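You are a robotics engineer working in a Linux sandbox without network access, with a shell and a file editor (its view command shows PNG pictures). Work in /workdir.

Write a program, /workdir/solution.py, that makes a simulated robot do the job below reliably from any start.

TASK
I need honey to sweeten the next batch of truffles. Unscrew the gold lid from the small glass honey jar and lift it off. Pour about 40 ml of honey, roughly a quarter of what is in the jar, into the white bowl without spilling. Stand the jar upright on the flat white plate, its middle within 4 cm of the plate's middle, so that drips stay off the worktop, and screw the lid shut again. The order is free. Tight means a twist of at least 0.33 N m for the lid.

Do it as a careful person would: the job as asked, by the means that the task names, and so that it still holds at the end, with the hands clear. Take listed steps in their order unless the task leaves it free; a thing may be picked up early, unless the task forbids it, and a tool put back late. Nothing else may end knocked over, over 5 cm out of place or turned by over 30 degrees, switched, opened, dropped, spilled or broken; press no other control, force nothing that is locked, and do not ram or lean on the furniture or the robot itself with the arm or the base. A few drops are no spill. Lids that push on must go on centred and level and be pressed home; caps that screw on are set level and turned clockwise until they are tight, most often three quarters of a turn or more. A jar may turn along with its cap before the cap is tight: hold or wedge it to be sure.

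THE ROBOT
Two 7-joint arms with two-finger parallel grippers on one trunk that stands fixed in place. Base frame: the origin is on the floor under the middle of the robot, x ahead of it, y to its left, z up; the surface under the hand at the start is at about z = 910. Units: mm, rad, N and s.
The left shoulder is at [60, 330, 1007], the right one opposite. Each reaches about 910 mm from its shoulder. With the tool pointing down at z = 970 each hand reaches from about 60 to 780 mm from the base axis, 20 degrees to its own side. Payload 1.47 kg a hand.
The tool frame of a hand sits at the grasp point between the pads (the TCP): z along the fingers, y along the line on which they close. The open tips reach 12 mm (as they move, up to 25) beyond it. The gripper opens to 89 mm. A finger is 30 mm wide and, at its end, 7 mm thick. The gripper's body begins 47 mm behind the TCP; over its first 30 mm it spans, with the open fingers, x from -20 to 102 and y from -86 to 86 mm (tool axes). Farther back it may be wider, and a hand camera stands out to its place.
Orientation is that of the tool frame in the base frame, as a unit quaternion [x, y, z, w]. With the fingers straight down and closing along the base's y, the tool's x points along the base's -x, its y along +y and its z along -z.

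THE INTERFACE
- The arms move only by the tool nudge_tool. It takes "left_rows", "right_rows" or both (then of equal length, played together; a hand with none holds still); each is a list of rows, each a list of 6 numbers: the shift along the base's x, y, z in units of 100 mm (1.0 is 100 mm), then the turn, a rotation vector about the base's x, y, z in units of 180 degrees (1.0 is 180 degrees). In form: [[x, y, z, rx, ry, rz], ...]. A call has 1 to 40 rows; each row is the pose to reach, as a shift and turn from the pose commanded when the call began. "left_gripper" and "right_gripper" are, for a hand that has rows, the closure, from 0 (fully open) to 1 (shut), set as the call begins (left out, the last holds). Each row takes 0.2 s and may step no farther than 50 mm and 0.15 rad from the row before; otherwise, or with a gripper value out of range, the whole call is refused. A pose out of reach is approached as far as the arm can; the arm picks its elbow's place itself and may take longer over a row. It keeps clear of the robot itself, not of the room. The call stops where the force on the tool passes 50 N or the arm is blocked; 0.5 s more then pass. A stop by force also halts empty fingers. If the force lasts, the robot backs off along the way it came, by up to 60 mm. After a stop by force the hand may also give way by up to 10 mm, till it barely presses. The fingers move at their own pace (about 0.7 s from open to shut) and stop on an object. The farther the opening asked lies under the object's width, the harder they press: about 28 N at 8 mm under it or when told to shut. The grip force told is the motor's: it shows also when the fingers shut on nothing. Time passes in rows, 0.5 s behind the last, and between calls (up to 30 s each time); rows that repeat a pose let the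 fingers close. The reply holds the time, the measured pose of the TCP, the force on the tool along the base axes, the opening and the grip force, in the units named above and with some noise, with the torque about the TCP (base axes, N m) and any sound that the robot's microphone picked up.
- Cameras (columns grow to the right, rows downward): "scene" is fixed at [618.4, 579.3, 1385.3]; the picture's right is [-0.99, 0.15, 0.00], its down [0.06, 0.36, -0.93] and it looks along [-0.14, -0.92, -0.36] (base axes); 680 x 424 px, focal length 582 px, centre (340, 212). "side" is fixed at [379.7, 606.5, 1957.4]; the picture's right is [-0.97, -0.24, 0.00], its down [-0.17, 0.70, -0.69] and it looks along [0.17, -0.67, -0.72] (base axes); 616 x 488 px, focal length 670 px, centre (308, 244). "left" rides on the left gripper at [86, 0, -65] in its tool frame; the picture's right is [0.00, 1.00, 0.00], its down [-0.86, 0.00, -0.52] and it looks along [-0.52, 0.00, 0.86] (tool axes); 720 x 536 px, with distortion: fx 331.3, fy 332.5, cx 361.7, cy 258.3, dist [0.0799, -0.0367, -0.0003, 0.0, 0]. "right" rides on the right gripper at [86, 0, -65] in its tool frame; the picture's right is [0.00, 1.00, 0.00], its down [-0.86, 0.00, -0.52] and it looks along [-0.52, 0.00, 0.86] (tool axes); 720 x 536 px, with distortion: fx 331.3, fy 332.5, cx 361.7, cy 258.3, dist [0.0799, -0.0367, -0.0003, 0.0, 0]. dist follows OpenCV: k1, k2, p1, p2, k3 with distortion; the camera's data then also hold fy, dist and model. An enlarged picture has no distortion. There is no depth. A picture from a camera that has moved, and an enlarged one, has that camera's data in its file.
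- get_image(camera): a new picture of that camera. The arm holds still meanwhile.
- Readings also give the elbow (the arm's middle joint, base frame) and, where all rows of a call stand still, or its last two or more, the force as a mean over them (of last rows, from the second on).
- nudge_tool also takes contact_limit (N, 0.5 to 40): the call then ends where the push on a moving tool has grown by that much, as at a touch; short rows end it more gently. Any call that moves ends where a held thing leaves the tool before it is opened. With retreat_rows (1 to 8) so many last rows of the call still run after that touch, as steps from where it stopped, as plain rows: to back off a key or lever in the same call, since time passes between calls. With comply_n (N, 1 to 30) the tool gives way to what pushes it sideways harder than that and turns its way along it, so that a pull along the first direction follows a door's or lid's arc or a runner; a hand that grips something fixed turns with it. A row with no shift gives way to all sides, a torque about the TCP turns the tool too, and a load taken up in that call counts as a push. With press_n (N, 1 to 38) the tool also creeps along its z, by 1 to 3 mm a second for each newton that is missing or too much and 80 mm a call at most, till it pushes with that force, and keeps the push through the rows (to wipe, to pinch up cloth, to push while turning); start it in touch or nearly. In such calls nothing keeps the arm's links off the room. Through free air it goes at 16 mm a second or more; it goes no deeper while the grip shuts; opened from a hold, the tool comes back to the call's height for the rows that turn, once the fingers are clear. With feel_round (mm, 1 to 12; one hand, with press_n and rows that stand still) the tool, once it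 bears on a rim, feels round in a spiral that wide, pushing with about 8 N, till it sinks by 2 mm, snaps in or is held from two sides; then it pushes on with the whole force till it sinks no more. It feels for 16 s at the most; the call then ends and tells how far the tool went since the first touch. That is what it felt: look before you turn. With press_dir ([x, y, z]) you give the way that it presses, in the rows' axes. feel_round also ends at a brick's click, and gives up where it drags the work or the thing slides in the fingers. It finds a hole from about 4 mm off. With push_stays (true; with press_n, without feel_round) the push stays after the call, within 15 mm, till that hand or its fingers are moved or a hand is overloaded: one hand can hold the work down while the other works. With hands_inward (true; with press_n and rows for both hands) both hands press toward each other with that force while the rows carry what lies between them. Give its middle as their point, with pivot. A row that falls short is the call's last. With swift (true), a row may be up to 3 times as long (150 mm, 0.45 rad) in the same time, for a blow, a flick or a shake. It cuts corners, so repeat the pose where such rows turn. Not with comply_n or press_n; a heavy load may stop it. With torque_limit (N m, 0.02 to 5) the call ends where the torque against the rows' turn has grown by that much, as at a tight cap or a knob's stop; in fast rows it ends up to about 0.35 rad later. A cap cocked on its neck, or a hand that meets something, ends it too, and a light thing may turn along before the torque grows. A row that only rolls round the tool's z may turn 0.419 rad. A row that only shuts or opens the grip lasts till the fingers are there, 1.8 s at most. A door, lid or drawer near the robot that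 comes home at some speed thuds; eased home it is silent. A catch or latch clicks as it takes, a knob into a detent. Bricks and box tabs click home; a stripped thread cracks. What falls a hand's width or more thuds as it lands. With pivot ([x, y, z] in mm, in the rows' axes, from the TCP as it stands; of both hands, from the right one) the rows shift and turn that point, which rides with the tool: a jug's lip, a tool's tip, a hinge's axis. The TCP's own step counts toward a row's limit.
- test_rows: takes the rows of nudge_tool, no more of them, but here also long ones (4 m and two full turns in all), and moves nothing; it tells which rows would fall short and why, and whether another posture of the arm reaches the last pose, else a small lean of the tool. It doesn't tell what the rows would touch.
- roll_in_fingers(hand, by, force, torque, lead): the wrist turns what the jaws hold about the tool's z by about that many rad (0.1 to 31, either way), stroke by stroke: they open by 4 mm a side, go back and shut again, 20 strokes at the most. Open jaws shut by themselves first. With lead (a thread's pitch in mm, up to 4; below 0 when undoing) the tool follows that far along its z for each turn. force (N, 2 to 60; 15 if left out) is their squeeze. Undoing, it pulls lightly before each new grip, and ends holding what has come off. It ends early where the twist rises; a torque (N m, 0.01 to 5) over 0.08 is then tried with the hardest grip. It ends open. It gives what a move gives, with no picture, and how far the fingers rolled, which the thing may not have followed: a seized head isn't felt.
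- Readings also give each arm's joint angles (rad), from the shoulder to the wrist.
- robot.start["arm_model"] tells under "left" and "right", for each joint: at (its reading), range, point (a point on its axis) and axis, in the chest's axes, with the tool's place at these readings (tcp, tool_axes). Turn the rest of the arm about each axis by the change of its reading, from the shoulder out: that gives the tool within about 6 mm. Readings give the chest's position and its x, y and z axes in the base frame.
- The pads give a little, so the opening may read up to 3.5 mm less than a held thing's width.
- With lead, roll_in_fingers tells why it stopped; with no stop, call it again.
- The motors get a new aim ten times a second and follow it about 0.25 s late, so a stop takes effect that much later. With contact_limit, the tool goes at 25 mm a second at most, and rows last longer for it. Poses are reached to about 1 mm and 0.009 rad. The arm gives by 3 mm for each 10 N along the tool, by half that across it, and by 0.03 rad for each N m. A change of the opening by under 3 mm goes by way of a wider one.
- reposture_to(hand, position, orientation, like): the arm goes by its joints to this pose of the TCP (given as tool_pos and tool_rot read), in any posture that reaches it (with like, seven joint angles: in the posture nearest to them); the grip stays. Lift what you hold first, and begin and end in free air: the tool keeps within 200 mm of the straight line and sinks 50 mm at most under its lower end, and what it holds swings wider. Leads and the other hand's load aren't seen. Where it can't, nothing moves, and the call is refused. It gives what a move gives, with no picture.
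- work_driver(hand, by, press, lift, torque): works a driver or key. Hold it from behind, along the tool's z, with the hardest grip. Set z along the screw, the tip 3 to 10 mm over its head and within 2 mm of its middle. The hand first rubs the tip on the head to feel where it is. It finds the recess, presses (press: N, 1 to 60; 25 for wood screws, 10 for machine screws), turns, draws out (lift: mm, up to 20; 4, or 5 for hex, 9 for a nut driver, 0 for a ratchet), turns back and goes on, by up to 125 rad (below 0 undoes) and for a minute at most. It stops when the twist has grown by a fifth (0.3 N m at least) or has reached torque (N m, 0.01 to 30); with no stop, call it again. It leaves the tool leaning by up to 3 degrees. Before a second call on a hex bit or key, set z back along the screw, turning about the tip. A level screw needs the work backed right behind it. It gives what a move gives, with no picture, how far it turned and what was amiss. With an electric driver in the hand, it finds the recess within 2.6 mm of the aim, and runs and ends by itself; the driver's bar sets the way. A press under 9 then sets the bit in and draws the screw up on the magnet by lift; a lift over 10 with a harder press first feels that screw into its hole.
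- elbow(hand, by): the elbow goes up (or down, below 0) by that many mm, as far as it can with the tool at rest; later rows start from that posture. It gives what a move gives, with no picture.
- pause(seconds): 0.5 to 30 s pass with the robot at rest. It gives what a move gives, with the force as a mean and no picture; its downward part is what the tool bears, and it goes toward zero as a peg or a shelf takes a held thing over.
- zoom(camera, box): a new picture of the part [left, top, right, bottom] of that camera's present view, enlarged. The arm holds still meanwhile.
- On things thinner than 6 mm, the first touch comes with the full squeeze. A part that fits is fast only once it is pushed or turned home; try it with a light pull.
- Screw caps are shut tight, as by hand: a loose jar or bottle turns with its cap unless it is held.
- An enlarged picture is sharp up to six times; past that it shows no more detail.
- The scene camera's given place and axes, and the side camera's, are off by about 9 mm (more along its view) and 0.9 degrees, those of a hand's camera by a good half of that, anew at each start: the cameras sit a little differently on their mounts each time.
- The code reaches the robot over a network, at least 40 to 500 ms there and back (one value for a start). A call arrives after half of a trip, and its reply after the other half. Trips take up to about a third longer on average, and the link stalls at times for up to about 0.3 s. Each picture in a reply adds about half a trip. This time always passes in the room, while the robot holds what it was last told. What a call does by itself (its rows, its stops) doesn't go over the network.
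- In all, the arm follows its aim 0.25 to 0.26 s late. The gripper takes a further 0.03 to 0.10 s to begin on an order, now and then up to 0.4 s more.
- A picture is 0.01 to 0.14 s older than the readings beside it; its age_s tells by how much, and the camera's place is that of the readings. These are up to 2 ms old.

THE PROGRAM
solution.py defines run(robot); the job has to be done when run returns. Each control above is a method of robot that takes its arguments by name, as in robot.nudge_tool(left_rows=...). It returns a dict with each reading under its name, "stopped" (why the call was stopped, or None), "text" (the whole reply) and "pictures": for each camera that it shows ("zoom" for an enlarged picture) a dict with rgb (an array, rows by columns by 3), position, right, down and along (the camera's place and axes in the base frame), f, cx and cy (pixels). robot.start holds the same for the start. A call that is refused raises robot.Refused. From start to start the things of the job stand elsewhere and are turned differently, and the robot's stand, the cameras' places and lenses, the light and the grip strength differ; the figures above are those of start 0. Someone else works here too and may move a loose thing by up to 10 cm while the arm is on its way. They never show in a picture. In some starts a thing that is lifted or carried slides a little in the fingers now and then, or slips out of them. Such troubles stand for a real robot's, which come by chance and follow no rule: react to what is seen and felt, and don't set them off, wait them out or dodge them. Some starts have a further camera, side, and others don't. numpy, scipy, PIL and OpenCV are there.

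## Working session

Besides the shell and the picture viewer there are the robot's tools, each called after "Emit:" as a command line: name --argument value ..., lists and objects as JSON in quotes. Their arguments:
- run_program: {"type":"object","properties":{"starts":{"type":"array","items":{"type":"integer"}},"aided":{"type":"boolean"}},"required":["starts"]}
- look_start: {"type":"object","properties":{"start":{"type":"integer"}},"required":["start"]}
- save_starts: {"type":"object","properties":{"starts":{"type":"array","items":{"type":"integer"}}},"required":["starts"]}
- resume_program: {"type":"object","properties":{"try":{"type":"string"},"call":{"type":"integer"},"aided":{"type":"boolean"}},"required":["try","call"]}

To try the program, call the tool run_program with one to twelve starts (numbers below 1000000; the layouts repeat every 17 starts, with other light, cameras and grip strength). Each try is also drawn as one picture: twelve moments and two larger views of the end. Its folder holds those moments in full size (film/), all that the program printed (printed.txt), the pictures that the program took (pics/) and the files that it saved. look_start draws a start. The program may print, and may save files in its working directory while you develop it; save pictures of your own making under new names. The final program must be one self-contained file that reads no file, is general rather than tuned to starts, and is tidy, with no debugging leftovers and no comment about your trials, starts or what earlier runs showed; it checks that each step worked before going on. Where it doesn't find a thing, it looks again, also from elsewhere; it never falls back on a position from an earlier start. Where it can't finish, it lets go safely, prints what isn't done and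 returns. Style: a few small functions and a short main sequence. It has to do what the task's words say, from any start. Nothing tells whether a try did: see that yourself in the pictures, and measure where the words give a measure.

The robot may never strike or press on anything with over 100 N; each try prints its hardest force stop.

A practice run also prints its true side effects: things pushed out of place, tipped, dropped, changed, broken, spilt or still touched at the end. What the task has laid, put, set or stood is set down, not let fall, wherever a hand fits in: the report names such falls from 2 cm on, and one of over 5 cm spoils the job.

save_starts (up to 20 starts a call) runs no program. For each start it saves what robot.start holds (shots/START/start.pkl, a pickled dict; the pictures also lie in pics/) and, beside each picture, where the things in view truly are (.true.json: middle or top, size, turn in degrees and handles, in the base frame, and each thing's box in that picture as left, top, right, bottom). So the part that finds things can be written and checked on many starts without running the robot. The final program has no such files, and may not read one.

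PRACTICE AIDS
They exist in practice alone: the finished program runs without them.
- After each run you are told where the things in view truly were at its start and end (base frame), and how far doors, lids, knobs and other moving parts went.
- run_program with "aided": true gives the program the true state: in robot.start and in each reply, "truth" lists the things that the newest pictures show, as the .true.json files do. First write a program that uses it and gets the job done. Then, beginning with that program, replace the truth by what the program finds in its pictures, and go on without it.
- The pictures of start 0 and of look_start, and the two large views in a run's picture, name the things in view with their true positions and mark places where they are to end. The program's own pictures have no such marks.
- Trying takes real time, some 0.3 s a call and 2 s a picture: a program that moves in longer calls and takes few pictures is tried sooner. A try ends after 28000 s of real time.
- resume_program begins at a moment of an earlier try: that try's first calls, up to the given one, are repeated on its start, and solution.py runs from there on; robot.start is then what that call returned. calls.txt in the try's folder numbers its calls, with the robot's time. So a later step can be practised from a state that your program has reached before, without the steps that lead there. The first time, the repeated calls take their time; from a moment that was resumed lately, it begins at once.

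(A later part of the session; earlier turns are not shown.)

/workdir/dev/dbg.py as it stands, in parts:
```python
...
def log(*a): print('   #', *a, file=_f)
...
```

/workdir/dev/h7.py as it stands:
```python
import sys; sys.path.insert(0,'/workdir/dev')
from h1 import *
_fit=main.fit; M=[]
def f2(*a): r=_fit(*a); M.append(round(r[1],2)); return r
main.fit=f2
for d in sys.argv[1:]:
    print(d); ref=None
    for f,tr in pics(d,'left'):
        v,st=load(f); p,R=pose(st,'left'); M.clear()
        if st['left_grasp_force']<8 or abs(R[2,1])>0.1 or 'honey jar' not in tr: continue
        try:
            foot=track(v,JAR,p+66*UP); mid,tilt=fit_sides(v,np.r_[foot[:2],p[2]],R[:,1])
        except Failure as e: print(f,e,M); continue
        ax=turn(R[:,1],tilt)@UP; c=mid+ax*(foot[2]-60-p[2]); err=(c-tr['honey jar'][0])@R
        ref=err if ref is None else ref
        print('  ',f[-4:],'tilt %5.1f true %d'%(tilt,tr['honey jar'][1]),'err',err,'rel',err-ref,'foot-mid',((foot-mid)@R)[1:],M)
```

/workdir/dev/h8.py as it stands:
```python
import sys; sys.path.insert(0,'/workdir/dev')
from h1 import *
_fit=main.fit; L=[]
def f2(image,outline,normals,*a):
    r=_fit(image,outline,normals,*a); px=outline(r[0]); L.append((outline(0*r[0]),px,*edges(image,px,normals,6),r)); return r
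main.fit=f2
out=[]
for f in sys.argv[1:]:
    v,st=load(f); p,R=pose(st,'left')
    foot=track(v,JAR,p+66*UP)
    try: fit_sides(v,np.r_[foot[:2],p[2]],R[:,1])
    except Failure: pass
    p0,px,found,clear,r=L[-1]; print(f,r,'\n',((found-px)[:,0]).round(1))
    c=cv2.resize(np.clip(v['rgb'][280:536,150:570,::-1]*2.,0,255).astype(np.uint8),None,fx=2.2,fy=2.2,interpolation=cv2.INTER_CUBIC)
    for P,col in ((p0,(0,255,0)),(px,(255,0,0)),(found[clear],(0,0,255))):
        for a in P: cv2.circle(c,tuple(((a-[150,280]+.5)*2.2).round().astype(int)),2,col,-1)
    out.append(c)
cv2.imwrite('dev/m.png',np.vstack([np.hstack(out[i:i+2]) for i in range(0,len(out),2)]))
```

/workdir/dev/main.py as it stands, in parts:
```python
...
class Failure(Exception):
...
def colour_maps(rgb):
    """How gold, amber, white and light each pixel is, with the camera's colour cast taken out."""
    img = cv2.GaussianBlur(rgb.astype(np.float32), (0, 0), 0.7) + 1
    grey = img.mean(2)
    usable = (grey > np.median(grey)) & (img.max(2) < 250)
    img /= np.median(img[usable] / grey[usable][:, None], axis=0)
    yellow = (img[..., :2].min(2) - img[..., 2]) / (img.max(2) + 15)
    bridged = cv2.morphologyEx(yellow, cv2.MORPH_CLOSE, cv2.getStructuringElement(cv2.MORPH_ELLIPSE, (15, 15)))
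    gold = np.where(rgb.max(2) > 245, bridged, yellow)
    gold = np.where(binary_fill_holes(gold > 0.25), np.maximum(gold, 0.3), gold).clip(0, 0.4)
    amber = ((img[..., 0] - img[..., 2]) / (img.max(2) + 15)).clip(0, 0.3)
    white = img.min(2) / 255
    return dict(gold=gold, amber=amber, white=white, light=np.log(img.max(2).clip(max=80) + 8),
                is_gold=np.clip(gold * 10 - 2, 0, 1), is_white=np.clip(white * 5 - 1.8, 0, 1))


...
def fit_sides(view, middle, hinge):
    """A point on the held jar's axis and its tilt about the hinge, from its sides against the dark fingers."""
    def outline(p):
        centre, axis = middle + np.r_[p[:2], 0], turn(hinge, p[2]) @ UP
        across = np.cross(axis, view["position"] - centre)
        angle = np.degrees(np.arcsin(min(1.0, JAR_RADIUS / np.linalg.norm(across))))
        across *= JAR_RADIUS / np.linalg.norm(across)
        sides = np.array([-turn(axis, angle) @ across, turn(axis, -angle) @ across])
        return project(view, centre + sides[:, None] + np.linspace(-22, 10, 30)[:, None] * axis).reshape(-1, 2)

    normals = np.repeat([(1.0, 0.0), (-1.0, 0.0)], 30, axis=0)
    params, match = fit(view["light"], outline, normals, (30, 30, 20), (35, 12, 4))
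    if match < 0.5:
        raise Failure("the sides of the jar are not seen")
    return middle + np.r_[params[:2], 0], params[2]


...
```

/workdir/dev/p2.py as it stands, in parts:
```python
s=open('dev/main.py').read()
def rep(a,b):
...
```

View /workdir/dev/m.png

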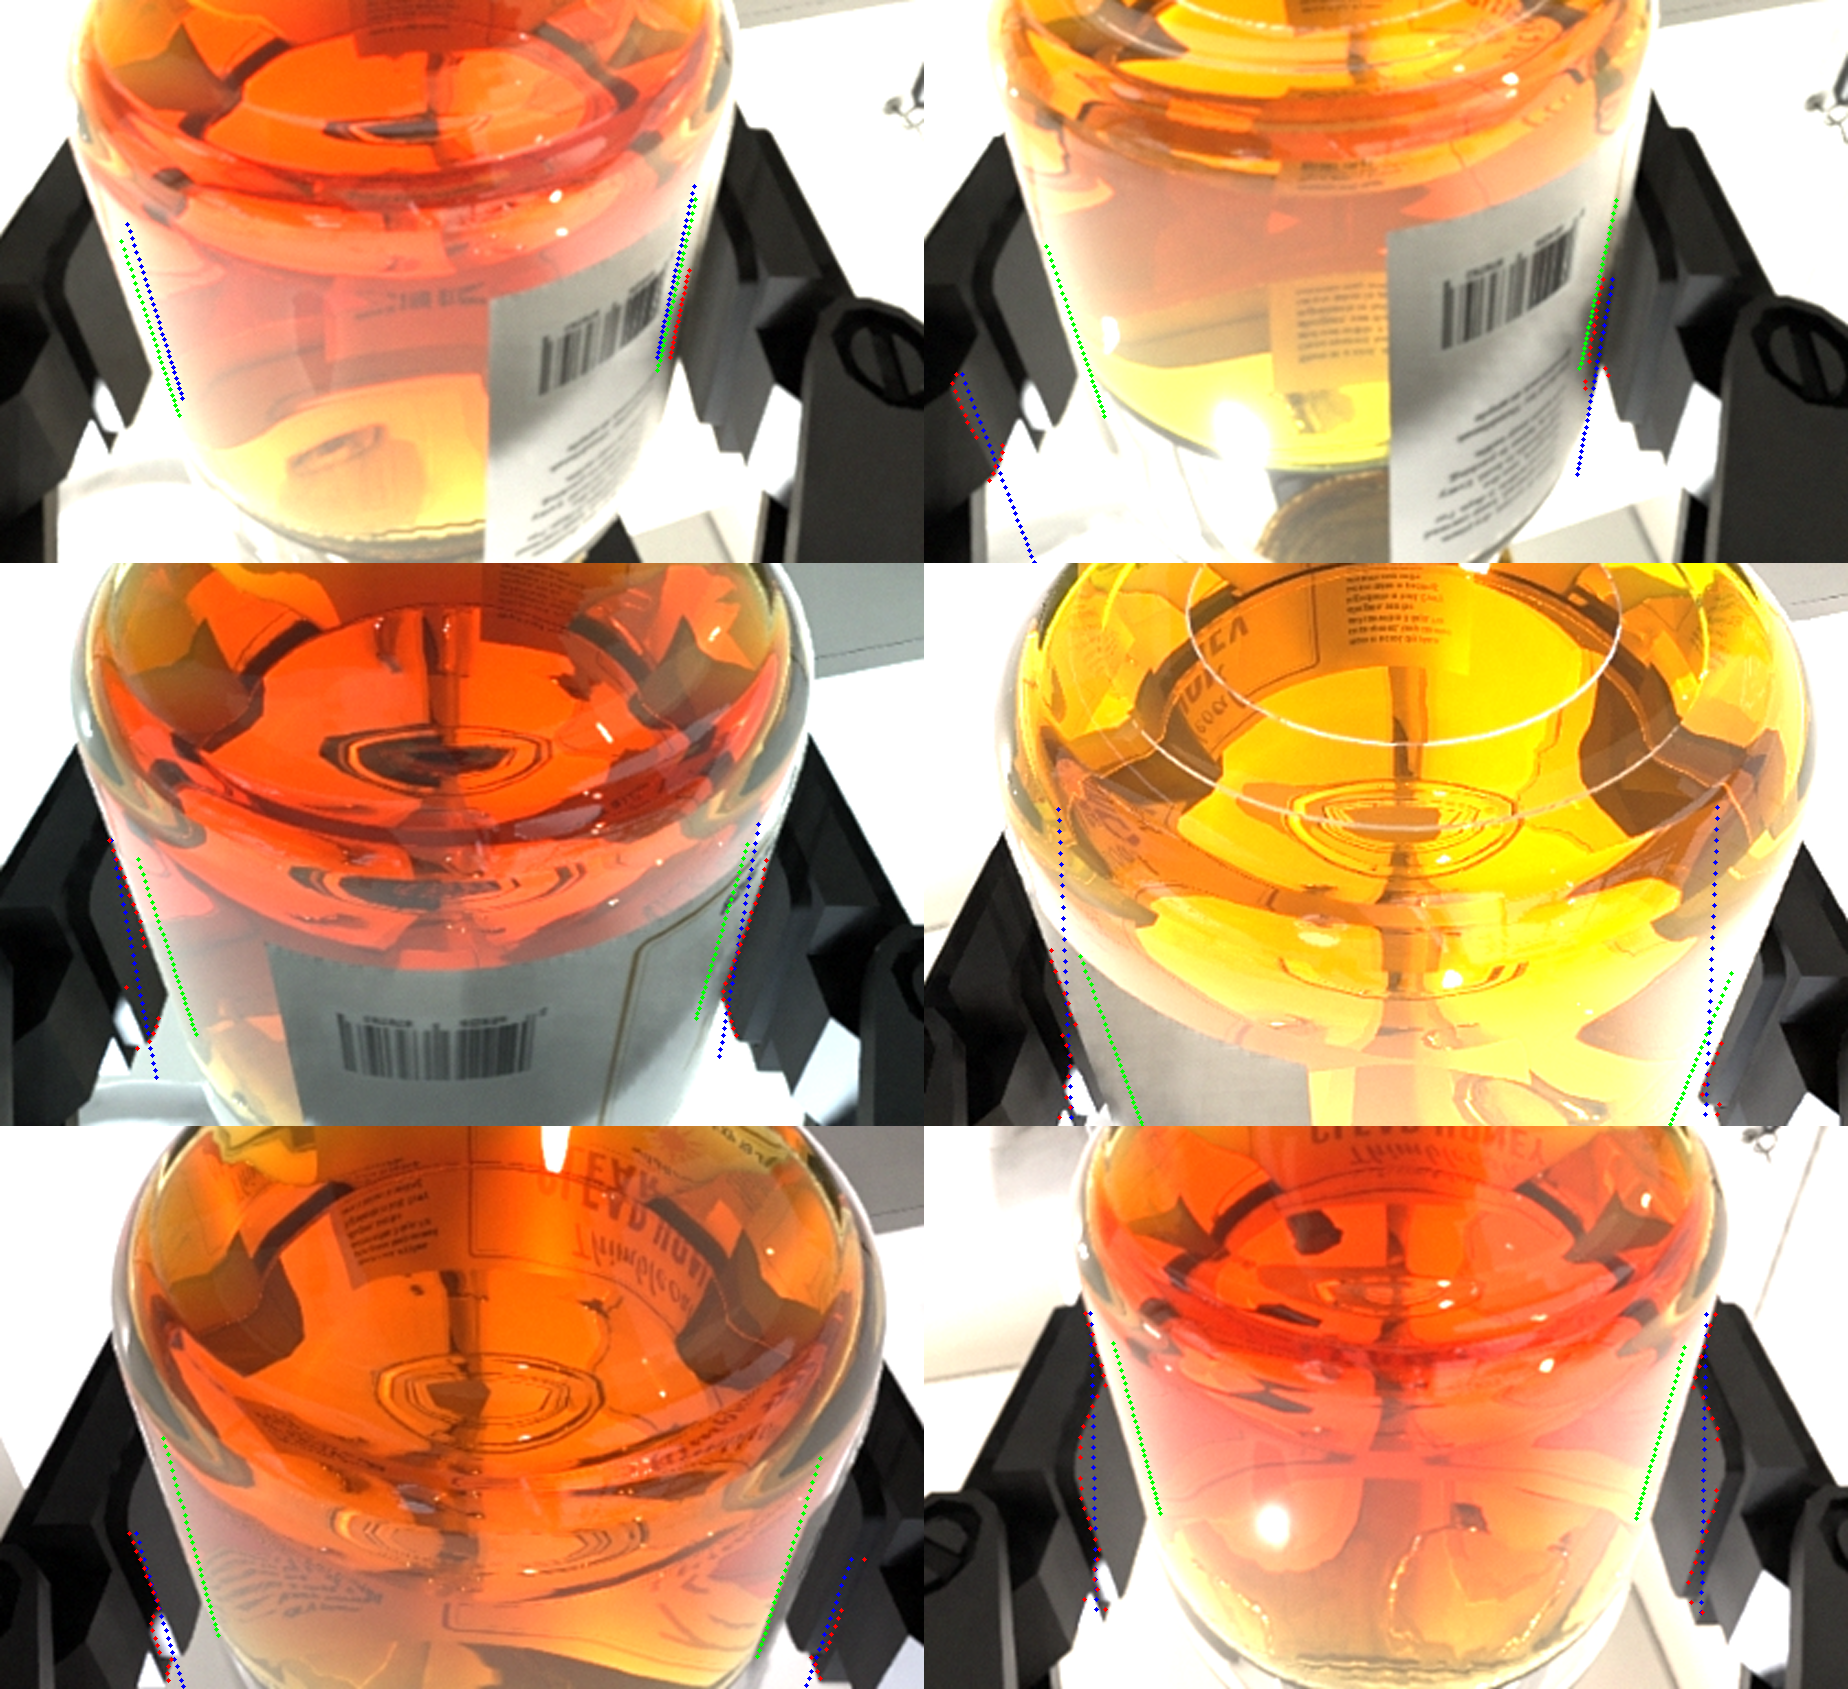

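```bash
cd /workdir; python - <<'E'
s=open('dev/main.py').read()
s=s.replace('light=np.log(img.max(2).clip(max=80) + 8)','light=img.max(2).clip(25, 125) / 100')
s=s.replace('np.linspace(-22, 10, 30)','np.linspace(-36, -6, 30)')
s=s.replace('(35, 12, 4)','(25, 8, 4)')
open('dev/main.py','w').write(s)
E
sed -i 's/\*2\.,0,255/*1.4,0,255/' dev/h8.py
python dev/h8.py runs/025_start34/v036 runs/025_start34/v074 runs/021_start27/v029 runs/025_start36/v074 runs/025_start40/v076 runs/020_start30/v034 | grep runs; sed -i 's/M.append(round(r\[1\],2))/M.append(round(float(r[1]),2))/' dev/h7.py;  python dev/h7.py runs/021_start* runs/025_start* runs/020_start*
```

```text
runs/025_start34/v036 (array([-0.2,  2.9, -0.5]), np.float64(0.7833333333333333)) 
runs/025_start34/v074 (array([-0.2,  3. , -2.5]), np.float64(0.7666666666666667)) 
runs/021_start27/v029 (array([-1.2,  6.8, -1.7]), 0.0) 
runs/025_start36/v074 (array([-0.8,  2.7,  1.2]), np.float64(0.43333333333333335)) 
runs/025_start40/v076 (array([-0.9,  4. ,  2. ]), np.float64(0.23333333333333334)) 
runs/020_start30/v034 (array([-0.2,  1.1, -1. ]), np.float64(1.0)) 
runs/021_start27
runs/021_start27/v029 the sides of the jar are not seen [0.73, 0.0]
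   v067 tilt  -1.5 true 4 err [ 4.1 -3.  -2.6] rel [0. 0. 0.] foot-mid [-0.5  1.8] [0.71, 0.98]
   v075 tilt  -1.3 true 4 err [ 3.9 -2.5 -2.4] rel [-0.2  0.5  0.1] foot-mid [-0.6  2.1] [0.76, 0.9]
   v078 tilt   0.9 true 2 err [ 3.9 -2.8 -1.8] rel [-0.2  0.1  0.8] foot-mid [-0.3  0.3] [0.61, 0.78]
runs/021_start31
   v028 tilt   2.0 true 0 err [-2.2  2.9 -4. ] rel [0. 0. 0.] foot-mid [-1.8  4.4] [0.85, 0.52]
   v066 tilt   0.5 true 0 err [-2.2  1.3 -2.9] rel [-0.  -1.6  1.1] foot-mid [0.2 2.2] [0.83, 0.97]
   v074 tilt   0.9 true 0 err [-2.4  1.9 -2.8] rel [-0.2 -1.   1.2] foot-mid [0.1 1.8] [0.8, 1.0]
runs/021_start34
   v040 tilt  -0.6 true 0 err [ 5.6 -6.4  1.6] rel [0. 0. 0.] foot-mid [-0.9  1.8] [0.68, 0.88]
   v078 tilt  -0.6 true 2 err [ 6.5 -6.5  2.4] rel [ 0.9 -0.1  0.9] foot-mid [-0.6  1.1] [0.83, 0.87]
   v092 tilt  -1.2 true 0 err [ 5.7 -5.9  1.9] rel [0.1 0.5 0.4] foot-mid [-0.8  2.3] [0.68, 0.83]
runs/021_start36
runs/021_start36/v028 the sides of the jar are not seen [0.73, 0.33]
runs/021_start36/v066 the sides of the jar are not seen [0.76, 0.33]
runs/021_start36/v073 the sides of the jar are not seen [0.73, 0.35]
runs/021_start36/v076 the sides of the jar are not seen [0.71, 0.0]
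runs/025_start27
runs/025_start27/v035 the sides of the jar are not seen [0.73, 0.48]
   v073 tilt  -0.2 true 2 err [ 4.3 -2.  -1.6] rel [0. 0. 0.] foot-mid [-0.6  0.3] [0.76, 0.9]
   v080 tilt  -0.6 true 1 err [ 4.  -2.3 -1.6] rel [-0.3 -0.3 -0. ] foot-mid [-0.9  0.2] [0.73, 0.9]
runs/025_start27/v083 the sides of the jar are not seen [0.66, 0.0]
runs/025_start34
   v036 tilt  -0.5 true 0 err [ 5.7 -6.1  1.5] rel [0. 0. 0.] foot-mid [-0.8  2.5] [0.73, 0.78]
   v074 tilt  -2.5 true 4 err [ 5.8 -6.5  2.1] rel [ 0.1 -0.4  0.6] foot-mid [-0.7  3. ] [0.73, 0.77]
   v081 tilt  -0.9 true 3 err [ 6.5 -7.1  3. ] rel [ 0.7 -1.   1.5] foot-mid [-0.8  0.9] [0.83, 0.78]
runs/025_start36
runs/025_start36/v036 the sides of the jar are not seen [0.83, 0.42]
runs/025_start36/v074 the sides of the jar are not seen [0.78, 0.43]
runs/025_start36/v089 the sides of the jar are not seen [0.68, 0.27]
runs/025_start40
   v035 tilt  -0.5 true 0 err [ 3.1  1.7 -6.6] rel [0. 0. 0.] foot-mid [ 0.6 -0. ] [0.66, 0.78]
runs/025_start40/v074 the sides of the jar are not seen [0.76, 0.2]
runs/025_start40/v076 the sides of the jar are not seen [0.61, 0.23]
   v083 tilt   4.3 true 3 err [ 3.   1.4 -7.2] rel [-0.1 -0.3 -0.6] foot-mid [ 0.5 -2. ] [0.54, 0.78]
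   v086 tilt   0.3 true 1 err [ 2.8  2.8 -6.8] rel [-0.2  1.1 -0.3] foot-mid [-0.  -0.9] [0.83, 0.98]
runs/020_start28
runs/020_start28/v029 the sides of the jar are not seen [0.78, 0.37]
runs/020_start28/v037 the sides of the jar are not seen [0.71, 0.35]
runs/020_start28/v069 the sides of the jar are not seen [0.8, 0.35]
runs/020_start28/v073 the sides of the jar are not seen [0.8, 0.37]
runs/020_start29
   v025 tilt  -1.5 true 1 err [ 3.9 -0.1  1.2] rel [0. 0. 0.] foot-mid [0.  1.7] [0.73, 1.0]
   v033 tilt  -1.1 true 0 err [3.7 0.7 1.4] rel [-0.2  0.7  0.2] foot-mid [0.2 2. ] [0.76, 0.98]
   v065 tilt  -1.3 true 0 err [ 4.  -0.2  1.6] rel [ 0.1 -0.2  0.4] foot-mid [0.1 1.8] [0.78, 1.0]
   v070 tilt  -1.2 true 0 err [3.9 0.2 1.5] rel [-0.   0.3  0.3] foot-mid [0.1 1.6] [0.73, 1.0]
runs/020_start30
   v026 tilt  -1.2 true 0 err [-2.8  1.4  0.6] rel [0. 0. 0.] foot-mid [-0.3  2.6] [0.83, 0.63]
   v034 tilt  -1.0 true 0 err [-3.   0.7  2.6] rel [-0.2 -0.8  2. ] foot-mid [0.2 1.5] [0.78, 1.0]
   v066 tilt  -1.0 true 0 err [-3.2  1.5  1.3] rel [-0.4  0.1  0.7] foot-mid [0.2 1.8] [0.9, 0.97]
   v070 tilt  -1.0 true 0 err [-2.5  0.9  2.3] rel [ 0.3 -0.6  1.7] foot-mid [0.3 1.3] [0.85, 1.0]
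runs/020_start31
   v040 tilt   1.7 true 0 err [-2.3  2.  -1.7] rel [0. 0. 0.] foot-mid [-0.2  1.7] [0.73, 0.93]
   v048 tilt  -0.8 true 1 err [-2.   1.2 -2.8] rel [ 0.3 -0.9 -1.1] foot-mid [0.1 2.6] [0.8, 1.0]
   v080 tilt  -0.7 true 1 err [-2.6  1.5 -1.2] rel [-0.3 -0.5  0.5] foot-mid [0.  1.6] [0.85, 1.0]
   v084 tilt  -0.9 true 1 err [-2.1  1.  -2.6] rel [ 0.2 -1.1 -0.8] foot-mid [0.1 2.5] [0.9, 1.0]
runs/020_start32
runs/020_start32/v027 the sides of the jar are not seen [0.85, 0.32]
runs/020_start32/v035 the sides of the jar are not seen [0.83, 0.33]
runs/020_start32/v067 the sides of the jar are not seen [0.83, 0.33]
runs/020_start32/v072 the sides of the jar are not seen [0.9, 0.35]
runs/020_start33
   v025 tilt  -0.7 true 0 err [ 0.8 -1.2  5.7] rel [0. 0. 0.] foot-mid [0.1 1.8] [0.93, 1.0]
   v033 tilt  -0.3 true 0 err [1.9 0.9 7.2] rel [1.1 2.1 1.5] foot-mid [-1.4 -0.7] [0.83, 0.57]
   v065 tilt  -0.9 true 0 err [1.6 0.  6.5] rel [0.8 1.3 0.8] foot-mid [0.6 1.8] [0.8, 0.92]
   v069 tilt  -1.3 true 0 err [ 0.8 -0.3  5.2] rel [ 0.   0.9 -0.5] foot-mid [0.3 2.2] [0.88, 1.0]
runs/020_start34
   v025 tilt  -0.9 true 0 err [ 6.3 -6.4  3.1] rel [0. 0. 0.] foot-mid [-1.   1.6] [0.68, 0.78]
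   v034 tilt  -0.1 true 2 err [ 6.3 -7.   3. ] rel [-0.1 -0.6 -0. ] foot-mid [-0.6  1.3] [0.61, 0.82]
   v066 tilt  -4.1 true 6 err [ 6. -6.  3.] rel [-0.4  0.4 -0.1] foot-mid [-0.3  3.6] [0.51, 0.8]
   v070 tilt  -4.0 true 6 err [ 5.9 -6.9  2.8] rel [-0.5 -0.5 -0.2] foot-mid [-0.5  4. ] [0.56, 0.77]
runs/020_start35
   v026 tilt  -0.8 true 0 err [  2.    2.2 -10.5] rel [0. 0. 0.] foot-mid [-0.1  3.1] [0.8, 0.93]
   v034 tilt   0.8 true 0 err [ 2.7  1.8 -8.8] rel [ 0.7 -0.4  1.7] foot-mid [-0.6 -0.2] [0.73, 0.8]
   v066 tilt   0.4 true 0 err [ 2.9  2.  -8.4] rel [ 0.9 -0.2  2.1] foot-mid [-0.4  0.3] [0.9, 0.82]
   v070 tilt  -0.3 true 0 err [ 2.7  1.8 -8.8] rel [ 0.7 -0.5  1.7] foot-mid [-0.3  1. ] [0.85, 0.88]
runs/020_start36
runs/020_start36/v025 the sides of the jar are not seen [0.66, 0.0]
runs/020_start36/v033 the sides of the jar are not seen [0.76, 0.38]
runs/020_start36/v065 the sides of the jar are not seen [0.76, 0.32]
runs/020_start36/v069 the sides of the jar are not seen [0.73, 0.0]
runs/020_start37
   v025 tilt   0.2 true 0 err [-3.  -6.5  9.1] rel [0. 0. 0.] foot-mid [ 1.5 -0.7] [0.85, 0.55]
   v033 tilt   0.6 true 0 err [-2.8 -6.8  8.2] rel [ 0.2 -0.3 -0.9] foot-mid [ 1.1 -0.1] [0.8, 0.62]
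   v065 tilt   3.7 true 0 err [-3.  -5.1  5.7] rel [-0.   1.5 -3.4] foot-mid [-0.1  2.3] [0.88, 0.87]
   v069 tilt   0.4 true 0 err [-2.5 -7.2  8.6] rel [ 0.5 -0.7 -0.4] foot-mid [ 1.2 -0.3] [0.78, 0.58]
runs/020_start38
   v033 tilt  -1.2 true 0 err [ 3.9 -5.  -2.7] rel [0. 0. 0.] foot-mid [-0.1  3. ] [0.95, 0.98]
   v041 tilt  -0.9 true 0 err [ 4.2 -5.7 -2.8] rel [ 0.3 -0.7 -0.1] foot-mid [-0.1  3.5] [0.85, 1.0]
   v073 tilt  -1.2 true 0 err [ 4.3 -6.2 -2.3] rel [ 0.4 -1.2  0.4] foot-mid [-0.2  3.7] [0.83, 0.98]
   v077 tilt  -1.2 true 0 err [ 4.1 -5.2 -2.2] rel [ 0.2 -0.2  0.5] foot-mid [-0.   3.5] [0.83, 1.0]
runs/020_start39
   v025 tilt  -0.1 true 0 err [ 9.1  1.4 -4.4] rel [0. 0. 0.] foot-mid [-0.2  2. ] [0.83, 0.87]
   v033 tilt   0.1 true 1 err [ 9.3  1.1 -5.1] rel [ 0.2 -0.3 -0.7] foot-mid [-0.4  3.1] [0.76, 0.85]
   v089 tilt  -0.6 true 1 err [ 9.6  1.3 -5.3] rel [ 0.5 -0.1 -0.9] foot-mid [0.1 3.8] [0.83, 0.92]
   v093 tilt   0.2 true 0 err [ 9.2  2.3 -4.7] rel [ 0.1  0.9 -0.3] foot-mid [-0.1  2.3] [0.85, 0.85]
```

View /workdir/dev/m.png

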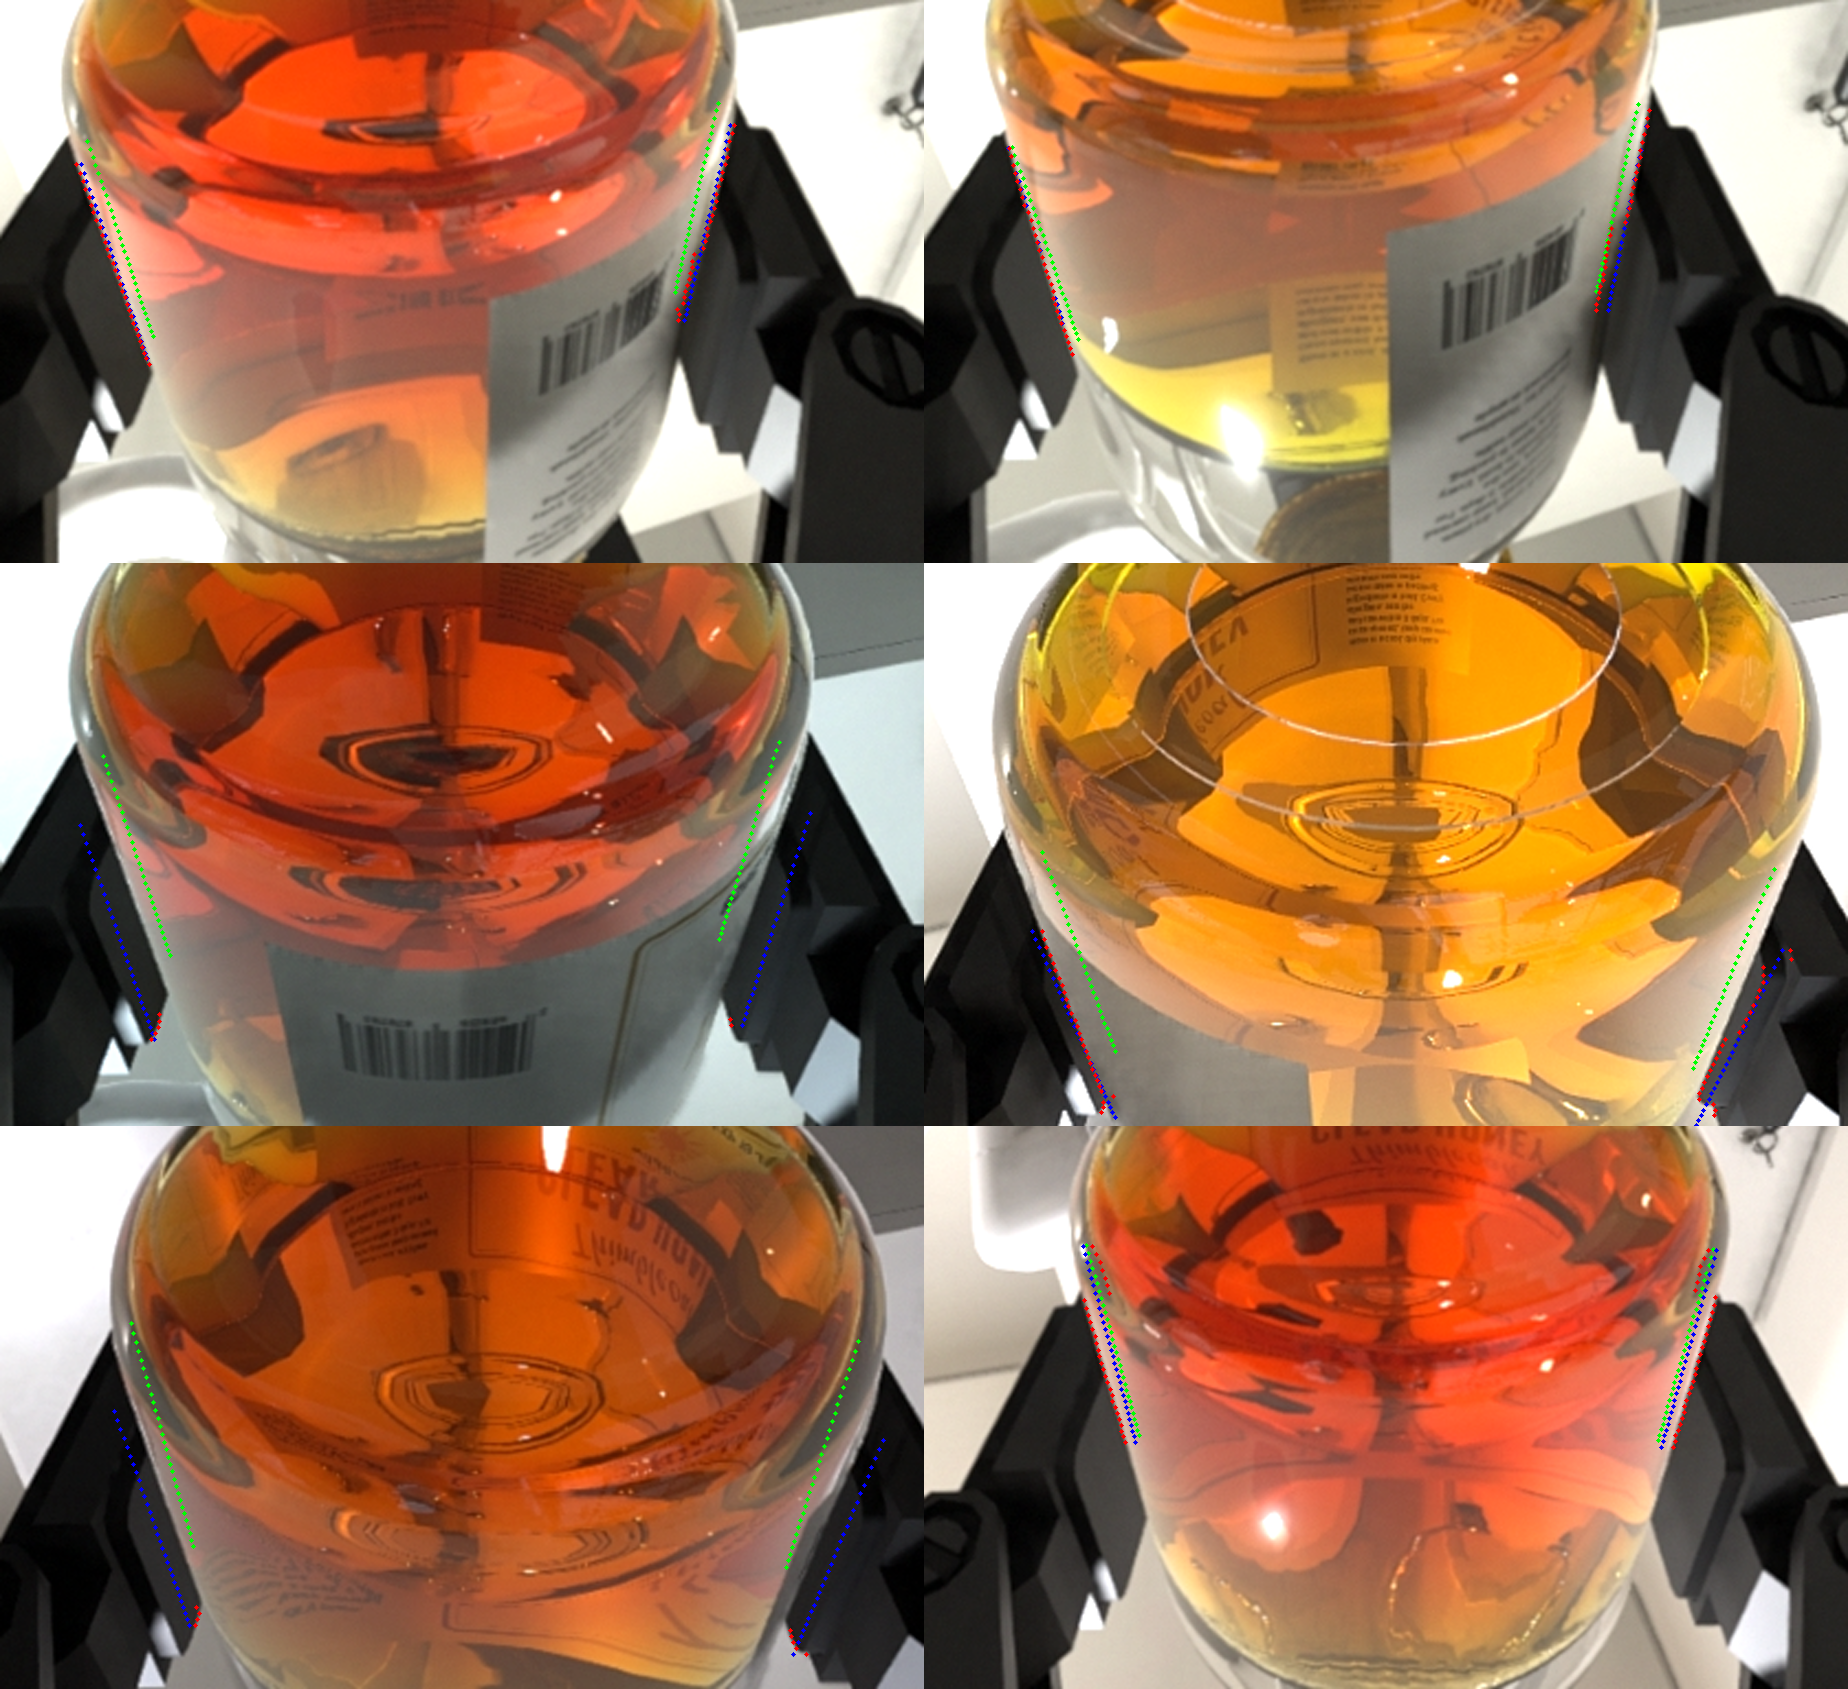

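```bash
cd /workdir; python - <<'E'
s=open('dev/main.py').read()
s=s.replace('''    normals = np.repeat([(1.0, 0.0), (-1.0, 0.0)], 30, axis=0)
''','''    ends = outline(np.zeros(3)).reshape(2, 30, 2)
    normals = (ends[:, -1] - ends[:, 0])[:, ::-1] * [(1, -1), (-1, 1)]
    normals = np.repeat(normals / np.linalg.norm(normals, axis=1, keepdims=True), 30, axis=0)
''')
s=s.replace('np.linspace(-36, -6, 30)','np.linspace(-34, -8, 30)')
open('dev/main.py','w').write(s)
E
python dev/h8.py runs/025_start34/v036 runs/025_start34/v074 runs/021_start27/v029 runs/025_start36/v074 runs/025_start40/v076 runs/020_start30/v034 | grep runs;  python dev/h7.py runs/021_start* runs/025_start* runs/020_start* | cut -c1-120
```

```text
runs/025_start34/v036 (array([-0.2,  2.7,  0.8]), np.float64(0.7833333333333333)) 
runs/025_start34/v074 (array([-0.7,  1.7, -2.4]), np.float64(0.7)) 
runs/021_start27/v029 (array([-0.2,  2.7,  1. ]), np.float64(1.0)) 
runs/025_start36/v074 (array([-1.3,  2.4, -0.8]), np.float64(1.0)) 
runs/025_start40/v076 (array([-0.5,  0.3,  3.1]), np.float64(0.75)) 
runs/020_start30/v034 (array([-0.6,  3.1, -0.2]), np.float64(0.9666666666666667)) 
runs/021_start27
   v029 tilt   1.0 true 0 err [ 4.2 -2.8 -3.1] rel [0. 0. 0.] foot-mid [-0.9  2.5] [0.73, 1.0]
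   v067 tilt  -2.7 true 4 err [ 4.1 -2.9 -3.8] rel [-0.1 -0.1 -0.7] foot-mid [-0.5  3.1] [0.71, 0.93]
   v075 tilt  -2.8 true 4 err [ 3.9 -2.4 -3.5] rel [-0.4  0.4 -0.4] foot-mid [-0.6  3.2] [0.76, 0.93]
   v078 tilt  -1.0 true 2 err [ 3.9 -2.7 -4.2] rel [-0.3  0.1 -1.2] foot-mid [-0.4  2.9] [0.61, 0.95]
runs/021_start31
   v028 tilt   1.1 true 0 err [-2.2  1.6 -2.4] rel [0. 0. 0.] foot-mid [-0.5  2.6] [0.85, 1.0]
   v066 tilt   1.4 true 0 err [-2.2  1.3 -2.7] rel [-0.  -0.3 -0.3] foot-mid [0.1 2.2] [0.83, 0.98]
   v074 tilt   1.7 true 0 err [-2.4  1.9 -3. ] rel [-0.2  0.4 -0.5] foot-mid [0.1 2. ] [0.8, 1.0]
runs/021_start34
   v040 tilt   0.8 true 0 err [ 5.6 -6.5  1.4] rel [0. 0. 0.] foot-mid [-0.8  2. ] [0.68, 0.9]
   v078 tilt  -0.7 true 2 err [ 6.5 -6.5  1.7] rel [ 0.9 -0.   0.3] foot-mid [-0.6  1.8] [0.83, 0.9]
   v092 tilt   0.2 true 0 err [ 5.7 -6.   1.7] rel [0.1 0.5 0.3] foot-mid [-0.7  2.6] [0.68, 0.85]
runs/021_start36
   v028 tilt  -0.1 true 0 err [-0.8  0.4 -8.4] rel [0. 0. 0.] foot-mid [0.4 4.1] [0.73, 0.98]
   v066 tilt   0.4 true 0 err [ 0.2  1.1 -8.1] rel [0.9 0.7 0.3] foot-mid [0.4 2.5] [0.76, 0.98]
   v073 tilt   0.4 true 0 err [-0.2  0.3 -8.7] rel [ 0.6 -0.1 -0.4] foot-mid [0.4 2.5] [0.73, 0.98]
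   v076 tilt   0.4 true 0 err [-0.2  0.4 -8.5] rel [ 0.6  0.  -0.1] foot-mid [0.5 2.7] [0.71, 0.97]
runs/025_start27
   v035 tilt   0.2 true 0 err [ 4.2 -3.1 -3.7] rel [0. 0. 0.] foot-mid [-0.6  3. ] [0.73, 0.97]
   v073 tilt  -0.6 true 2 err [ 4.3 -2.  -3.8] rel [ 0.1  1.2 -0.1] foot-mid [-0.6  2.5] [0.76, 1.0]
   v080 tilt  -0.4 true 1 err [ 4.  -2.3 -3.6] rel [-0.2  0.8  0.1] foot-mid [-0.9  2.2] [0.73, 1.0]
   v083 tilt   0.9 true 0 err [ 4.5 -2.3 -3.9] rel [ 0.3  0.9 -0.2] foot-mid [-1.2  1.9] [0.66, 1.0]
runs/025_start34
   v036 tilt   0.8 true 0 err [ 5.7 -6.1  1.7] rel [0. 0. 0.] foot-mid [-0.8  2.3] [0.73, 0.78]
   v074 tilt  -2.4 true 4 err [ 5.8 -7.3  3.2] rel [ 0.1 -1.2  1.5] foot-mid [0.1 1.8] [0.73, 0.7]
   v081 tilt  -1.1 true 3 err [ 6.5 -7.1  2. ] rel [ 0.7 -1.   0.3] foot-mid [-0.7  1.9] [0.83, 0.83]
runs/025_start36
   v036 tilt  -0.1 true 0 err [-0.2  0.8 -8.2] rel [0. 0. 0.] foot-mid [-0.1  4.1] [0.83, 1.0]
   v074 tilt  -0.8 true 1 err [-0.1  0.5 -8.1] rel [ 0.  -0.2  0.1] foot-mid [0.7 2.6] [0.78, 1.0]
   v089 tilt  -0.5 true 1 err [ 0.3  0.9 -8.7] rel [ 0.5  0.1 -0.4] foot-mid [0.8 2.6] [0.68, 1.0]
runs/025_start40
   v035 tilt  -0.1 true 0 err [ 3.1  2.5 -7.4] rel [0. 0. 0.] foot-mid [-0.2  0.8] [0.66, 0.97]
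   v074 tilt   0.9 true 0 err [ 2.7  2.3 -5.8] rel [-0.4 -0.1  1.6] foot-mid [0.3 1.3] [0.76, 0.82]
   v076 tilt   3.1 true 3 err [ 3.1  2.3 -5.9] rel [ 0.1 -0.2  1.5] foot-mid [ 0.8 -2.9] [0.61, 0.75]
   v083 tilt   3.5 true 3 err [ 3.   1.3 -6.4] rel [-0.1 -1.1  1. ] foot-mid [ 0.6 -2.9] [0.54, 0.8]
   v086 tilt   1.6 true 1 err [ 2.8  1.8 -5.1] rel [-0.3 -0.7  2.3] foot-mid [ 1.  -2.6] [0.83, 0.8]
runs/020_start28
   v029 tilt  -0.9 true 1 err [-7.8  3.8  4.8] rel [0. 0. 0.] foot-mid [-1.2  1.3] [0.78, 0.58]
   v037 tilt  -0.7 true 1 err [-8.   2.5  2.4] rel [-0.2 -1.3 -2.4] foot-mid [-0.3  4. ] [0.71, 0.75]
runs/020_start28/v069 the sides of the jar are not seen [0.8, 0.4]
runs/020_start28/v073 the sides of the jar are not seen [0.8, 0.4]
runs/020_start29
   v025 tilt  -0.4 true 1 err [ 3.9 -0.   0.2] rel [0. 0. 0.] foot-mid [0.  2.7] [0.73, 1.0]
   v033 tilt  -0.0 true 0 err [3.7 0.7 0.8] rel [-0.2  0.7  0.6] foot-mid [0.2 2.5] [0.76, 1.0]
   v065 tilt  -0.2 true 0 err [ 4.  -0.2  0.7] rel [ 0.1 -0.2  0.6] foot-mid [0.1 2.7] [0.78, 1.0]
   v070 tilt   0.1 true 0 err [3.9 0.2 0.8] rel [-0.   0.3  0.6] foot-mid [0.1 2.3] [0.73, 1.0]
runs/020_start30
   v026 tilt   0.4 true 0 err [-2.8  1.1  0.8] rel [0. 0. 0.] foot-mid [0.  2.6] [0.83, 0.97]
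   v034 tilt  -0.2 true 0 err [-3.   0.7  0.8] rel [-0.2 -0.4  0. ] foot-mid [0.2 3.5] [0.78, 0.97]
   v066 tilt   0.0 true 0 err [-3.2  1.5  0.3] rel [-0.4  0.4 -0.5] foot-mid [0.2 2.9] [0.9, 0.93]
   v070 tilt   0.3 true 0 err [-2.5  0.9  1.1] rel [ 0.3 -0.2  0.3] foot-mid [0.3 2.6] [0.85, 0.97]
runs/020_start31
   v040 tilt   1.6 true 0 err [-2.3  2.1 -2. ] rel [0. 0. 0.] foot-mid [-0.3  1.9] [0.73, 1.0]
   v048 tilt   0.3 true 1 err [-2.   1.2 -2.6] rel [ 0.3 -0.9 -0.6] foot-mid [0.1 2.5] [0.8, 1.0]
   v080 tilt   0.2 true 1 err [-2.6  1.6 -2. ] rel [-0.3 -0.5 -0. ] foot-mid [-0.   2.4] [0.85, 1.0]
   v084 tilt   0.2 true 1 err [-2.1  1.  -2.5] rel [ 0.2 -1.1 -0.5] foot-mid [0.  2.5] [0.9, 1.0]
runs/020_start32
runs/020_start32/v027 the sides of the jar are not seen [0.85, 0.38]
   v035 tilt   1.7 true 0 err [-5.7  1.2  4.3] rel [0. 0. 0.] foot-mid [1.6 0.2] [0.83, 0.55]
   v067 tilt   0.2 true 1 err [-5.7  1.7  2.6] rel [-0.   0.5 -1.7] foot-mid [1.7 1.1] [0.83, 0.6]
   v072 tilt   1.8 true 0 err [-5.3  1.3  3.5] rel [ 0.4  0.1 -0.8] foot-mid [ 1.3 -0.2] [0.9, 0.57]
runs/020_start33
   v025 tilt   0.3 true 0 err [ 0.8 -1.2  4.6] rel [0. 0. 0.] foot-mid [0.1 3. ] [0.93, 1.0]
   v033 tilt   0.3 true 0 err [ 1.9 -0.7  3.9] rel [ 1.1  0.6 -0.7] foot-mid [0.2 2.6] [0.83, 0.98]
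   v065 tilt   0.1 true 0 err [1.6 0.  5. ] rel [0.8 1.2 0.4] foot-mid [0.6 3.4] [0.8, 0.95]
   v069 tilt   0.3 true 0 err [ 0.8 -0.3  4.4] rel [ 0.   0.9 -0.2] foot-mid [0.3 3.1] [0.88, 1.0]
runs/020_start34
   v025 tilt   0.3 true 0 err [ 6.3 -6.5  2.2] rel [0. 0. 0.] foot-mid [-0.9  2.5] [0.68, 0.8]
   v034 tilt  -1.2 true 2 err [ 6.3 -7.   1.4] rel [-0.1 -0.5 -0.8] foot-mid [-0.6  2.9] [0.61, 0.83]
   v066 tilt  -5.3 true 6 err [ 5.9 -6.   2.1] rel [-0.4  0.5 -0.1] foot-mid [-0.3  4.7] [0.51, 0.83]
   v070 tilt  -5.3 true 6 err [ 5.8 -6.8  1.8] rel [-0.5 -0.3 -0.4] foot-mid [-0.5  5.2] [0.56, 0.8]
runs/020_start35
   v026 tilt  -0.7 true 0 err [  2.    2.3 -10.5] rel [0. 0. 0.] foot-mid [-0.2  3.1] [0.8, 1.0]
   v034 tilt  -0.5 true 0 err [ 2.7  1.7 -9.7] rel [ 0.7 -0.5  0.8] foot-mid [-0.5  0.6] [0.73, 0.95]
   v066 tilt  -0.7 true 0 err [  2.9   2.  -10.6] rel [ 0.9 -0.3 -0.1] foot-mid [-0.4  2.4] [0.9, 0.98]
   v070 tilt  -0.6 true 0 err [  2.7   1.9 -10.4] rel [ 0.7 -0.4  0.1] foot-mid [-0.4  2.5] [0.85, 0.97]
runs/020_start36
   v025 tilt   0.5 true 1 err [-1.   0.8 -8.4] rel [0. 0. 0.] foot-mid [0.5 3.5] [0.66, 0.93]
   v033 tilt   0.1 true 1 err [-0.7  0.4 -8.4] rel [ 0.3 -0.4 -0. ] foot-mid [0.5 3.7] [0.76, 0.98]
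   v065 tilt   0.5 true 0 err [ 0.1  0.8 -8.3] rel [ 1.1 -0.   0. ] foot-mid [0.4 2.2] [0.76, 1.0]
   v069 tilt   0.4 true 1 err [ 0.2  0.8 -8.8] rel [ 1.2  0.  -0.4] foot-mid [1.  2.3] [0.73, 0.97]
runs/020_start37
runs/020_start37/v025 the sides of the jar are not seen [0.85, 0.48]
   v033 tilt   1.0 true 0 err [-2.8 -6.9  7.6] rel [0. 0. 0.] foot-mid [1.2 0.6] [0.8, 0.6]
   v065 tilt   1.0 true 0 err [-3.  -4.8  4.7] rel [-0.3  2.1 -2.9] foot-mid [-0.4  2.9] [0.88, 0.9]
   v069 tilt   1.1 true 0 err [-2.5 -5.4  5.2] rel [ 0.3  1.5 -2.4] foot-mid [-0.6  3.3] [0.78, 1.0]
runs/020_start38
   v033 tilt  -0.2 true 0 err [ 3.9 -5.1 -2.9] rel [0. 0. 0.] foot-mid [-0.1  3.2] [0.95, 1.0]
   v041 tilt  -0.4 true 0 err [ 4.2 -5.8 -2.6] rel [ 0.3 -0.7  0.3] foot-mid [-0.   3.4] [0.85, 1.0]
   v073 tilt  -0.3 true 0 err [ 4.3 -6.3 -2.1] rel [ 0.4 -1.2  0.8] foot-mid [-0.1  3.5] [0.83, 1.0]
   v077 tilt  -0.5 true 0 err [ 4.1 -5.2 -2.2] rel [ 0.2 -0.1  0.7] foot-mid [0.  3.5] [0.83, 1.0]
runs/020_start39
   v025 tilt   0.2 true 0 err [ 9.1  1.5 -4.9] rel [0. 0. 0.] foot-mid [-0.3  2.5] [0.83, 0.82]
   v033 tilt   0.1 true 1 err [ 9.3  1.2 -5.1] rel [ 0.2 -0.3 -0.2] foot-mid [-0.5  3.1] [0.76, 0.9]
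   v089 tilt  -0.2 true 1 err [ 9.6  1.3 -4.5] rel [ 0.5 -0.2  0.4] foot-mid [0.1 2.9] [0.83, 0.9]
   v093 tilt   0.2 true 0 err [ 9.2  2.4 -5. ] rel [ 0.1  0.9 -0.1] foot-mid [-0.2  2.5] [0.85, 0.92]
```

```bash
cd /workdir; python dev/h8.py runs/020_start28/v069 runs/020_start32/v027 runs/020_start37/v025 runs/025_start40/v086 runs/020_start39/v025 runs/020_start28/v037
```

```text
runs/020_start28/v069 (array([ -2.8,  10.8, -26.7]), np.float64(0.4)) 
 [-5.8 -2.6 -4.8 -3.6 -1.7 -1.4 -0.2 -0.2 -0.2 -0.2  0.  -0.2 -1.  -1.9 -1.9 -2.9 -3.8 -5.8  5.8  5.8  4.8  4.3  3.4  1.7  0.7 -0.2 -1.2 -2.2 -3.1 -4.1  5.8  5.8  3.1  1.9  1.   0.7 -0.2 -0.2 -0.5  0.5  1.2  1.2  1.2
  2.9  4.1 -5.1 -5.1 -5.8 -5.3 -4.4 -3.6 -3.4 -2.7 -1.7 -0.7  0.   1.   1.9  3.9  5.8]
runs/020_start32/v027 (array([ -2.9,  10.5, -25.7]), np.float64(0.38333333333333336)) 
 [-5.8 -4.1 -2.2 -5.8 -4.8 -2.6 -2.6 -1.4 -1.2 -0.2 -1.  -1.  -1.  -0.7 -1.7 -2.4 -3.4 -4.3  5.8  5.8  5.   4.3  3.4  2.4  1.4  0.7 -0.2 -1.2 -1.9 -4.1  5.8  4.6  2.7  5.6  3.6  2.4  1.5  1.2  0.2  0.2  0.   0.   0.
  1.   1.7 -5.8 -5.8 -5.3 -4.6 -3.6 -2.7 -1.7 -0.7 -0.7  0.2  1.2  2.2  2.9  3.9  4.9]
runs/020_start37/v025 (array([-1.6, -0.2,  0.8]), np.float64(0.48333333333333334)) 
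 [ 3.2  2.9  2.4  2.2  0.7  0.2 -1.2 -2.9 -3.9 -3.4 -2.9  5.9 -3.7  3.7  2.2 -4.6 -5.9 -5.9 -5.9  5.9  5.9  5.9  5.9 -4.4  5.9  5.9  5.9  5.9  5.9  5.9  0.5  5.2 -1.4  0.2  0.2  0.   0.   0.   0.   0.   0.   0.   0.
  0.   0.   0.2 -0.5 -0.5 -0.2 -0.2  0.   0.   0.2  0.2 -0.2 -0.2  0.   0.2 -0.2 -0.2]
runs/025_start40/v086 (array([-1. ,  0.5,  1.6]), np.float64(0.8)) 
 [-5.7  3.6  2.9 -3.1 -5.  -5.7  2.1  5.7  5.7  4.5  2.9  1.4  0.5 -0.5 -0.7 -0.5 -0.5 -0.5  0.   0.   0.   0.  -0.2  0.   0.2  0.2  0.2  0.2  0.7  0.5  0.   0.   0.   0.   0.   0.   0.   0.   0.   0.   0.   0.   0.
 -0.5 -0.5 -0.5 -0.2 -0.2  0.   0.   0.2  0.  -0.2  0.   0.2  0.2  0.5  0.   0.   0.2]
runs/020_start39/v025 (array([-0.5,  2.6,  0.2]), np.float64(0.8166666666666667)) 
 [ 0.7  0.2  0.5  0.5 -0.2  0.2  0.2  0.5 -4.5 -4.9 -5.2  0.   0.   0.   0.   0.  -0.2 -0.7 -0.7 -0.9 -0.9 -0.9 -0.9 -1.2 -1.2 -0.2  1.6  2.6  4.5  5.6  0.2  0.   0.   0.   0.   0.   0.   0.   0.2  0.2  0.2  0.2  0.5
  0.  -0.2  0.   0.   0.2 -0.2 -0.2 -0.2  0.   0.2 -0.5 -0.2  0.  -0.7 -1.4 -3.1 -4.8]
runs/020_start28/v037 (array([-1.3,  3.8, -0.7]), np.float64(0.75)) 
 [-3.1 -3.1 -2.6 -2.6 -1.  -0.5 -0.2  0.2  0.2  0.   0.  -0.2 -0.2  0.   0.2  0.  -0.2 -0.2  0.2  0.2  0.  -0.2  0.2  0.2  0.   0.2  0.2  0.  -0.2  0.2  3.6  2.9  3.2  2.2  2.7  1.9  0.  -0.5 -0.2  0.   0.  -0.2 -0.7
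 -0.5 -0.2  0.  -0.5 -0.2  0.  -0.2  0.   1.2  1.7  2.2  2.4  1.   5.1 -0.2 -0.7 -0.2]
```

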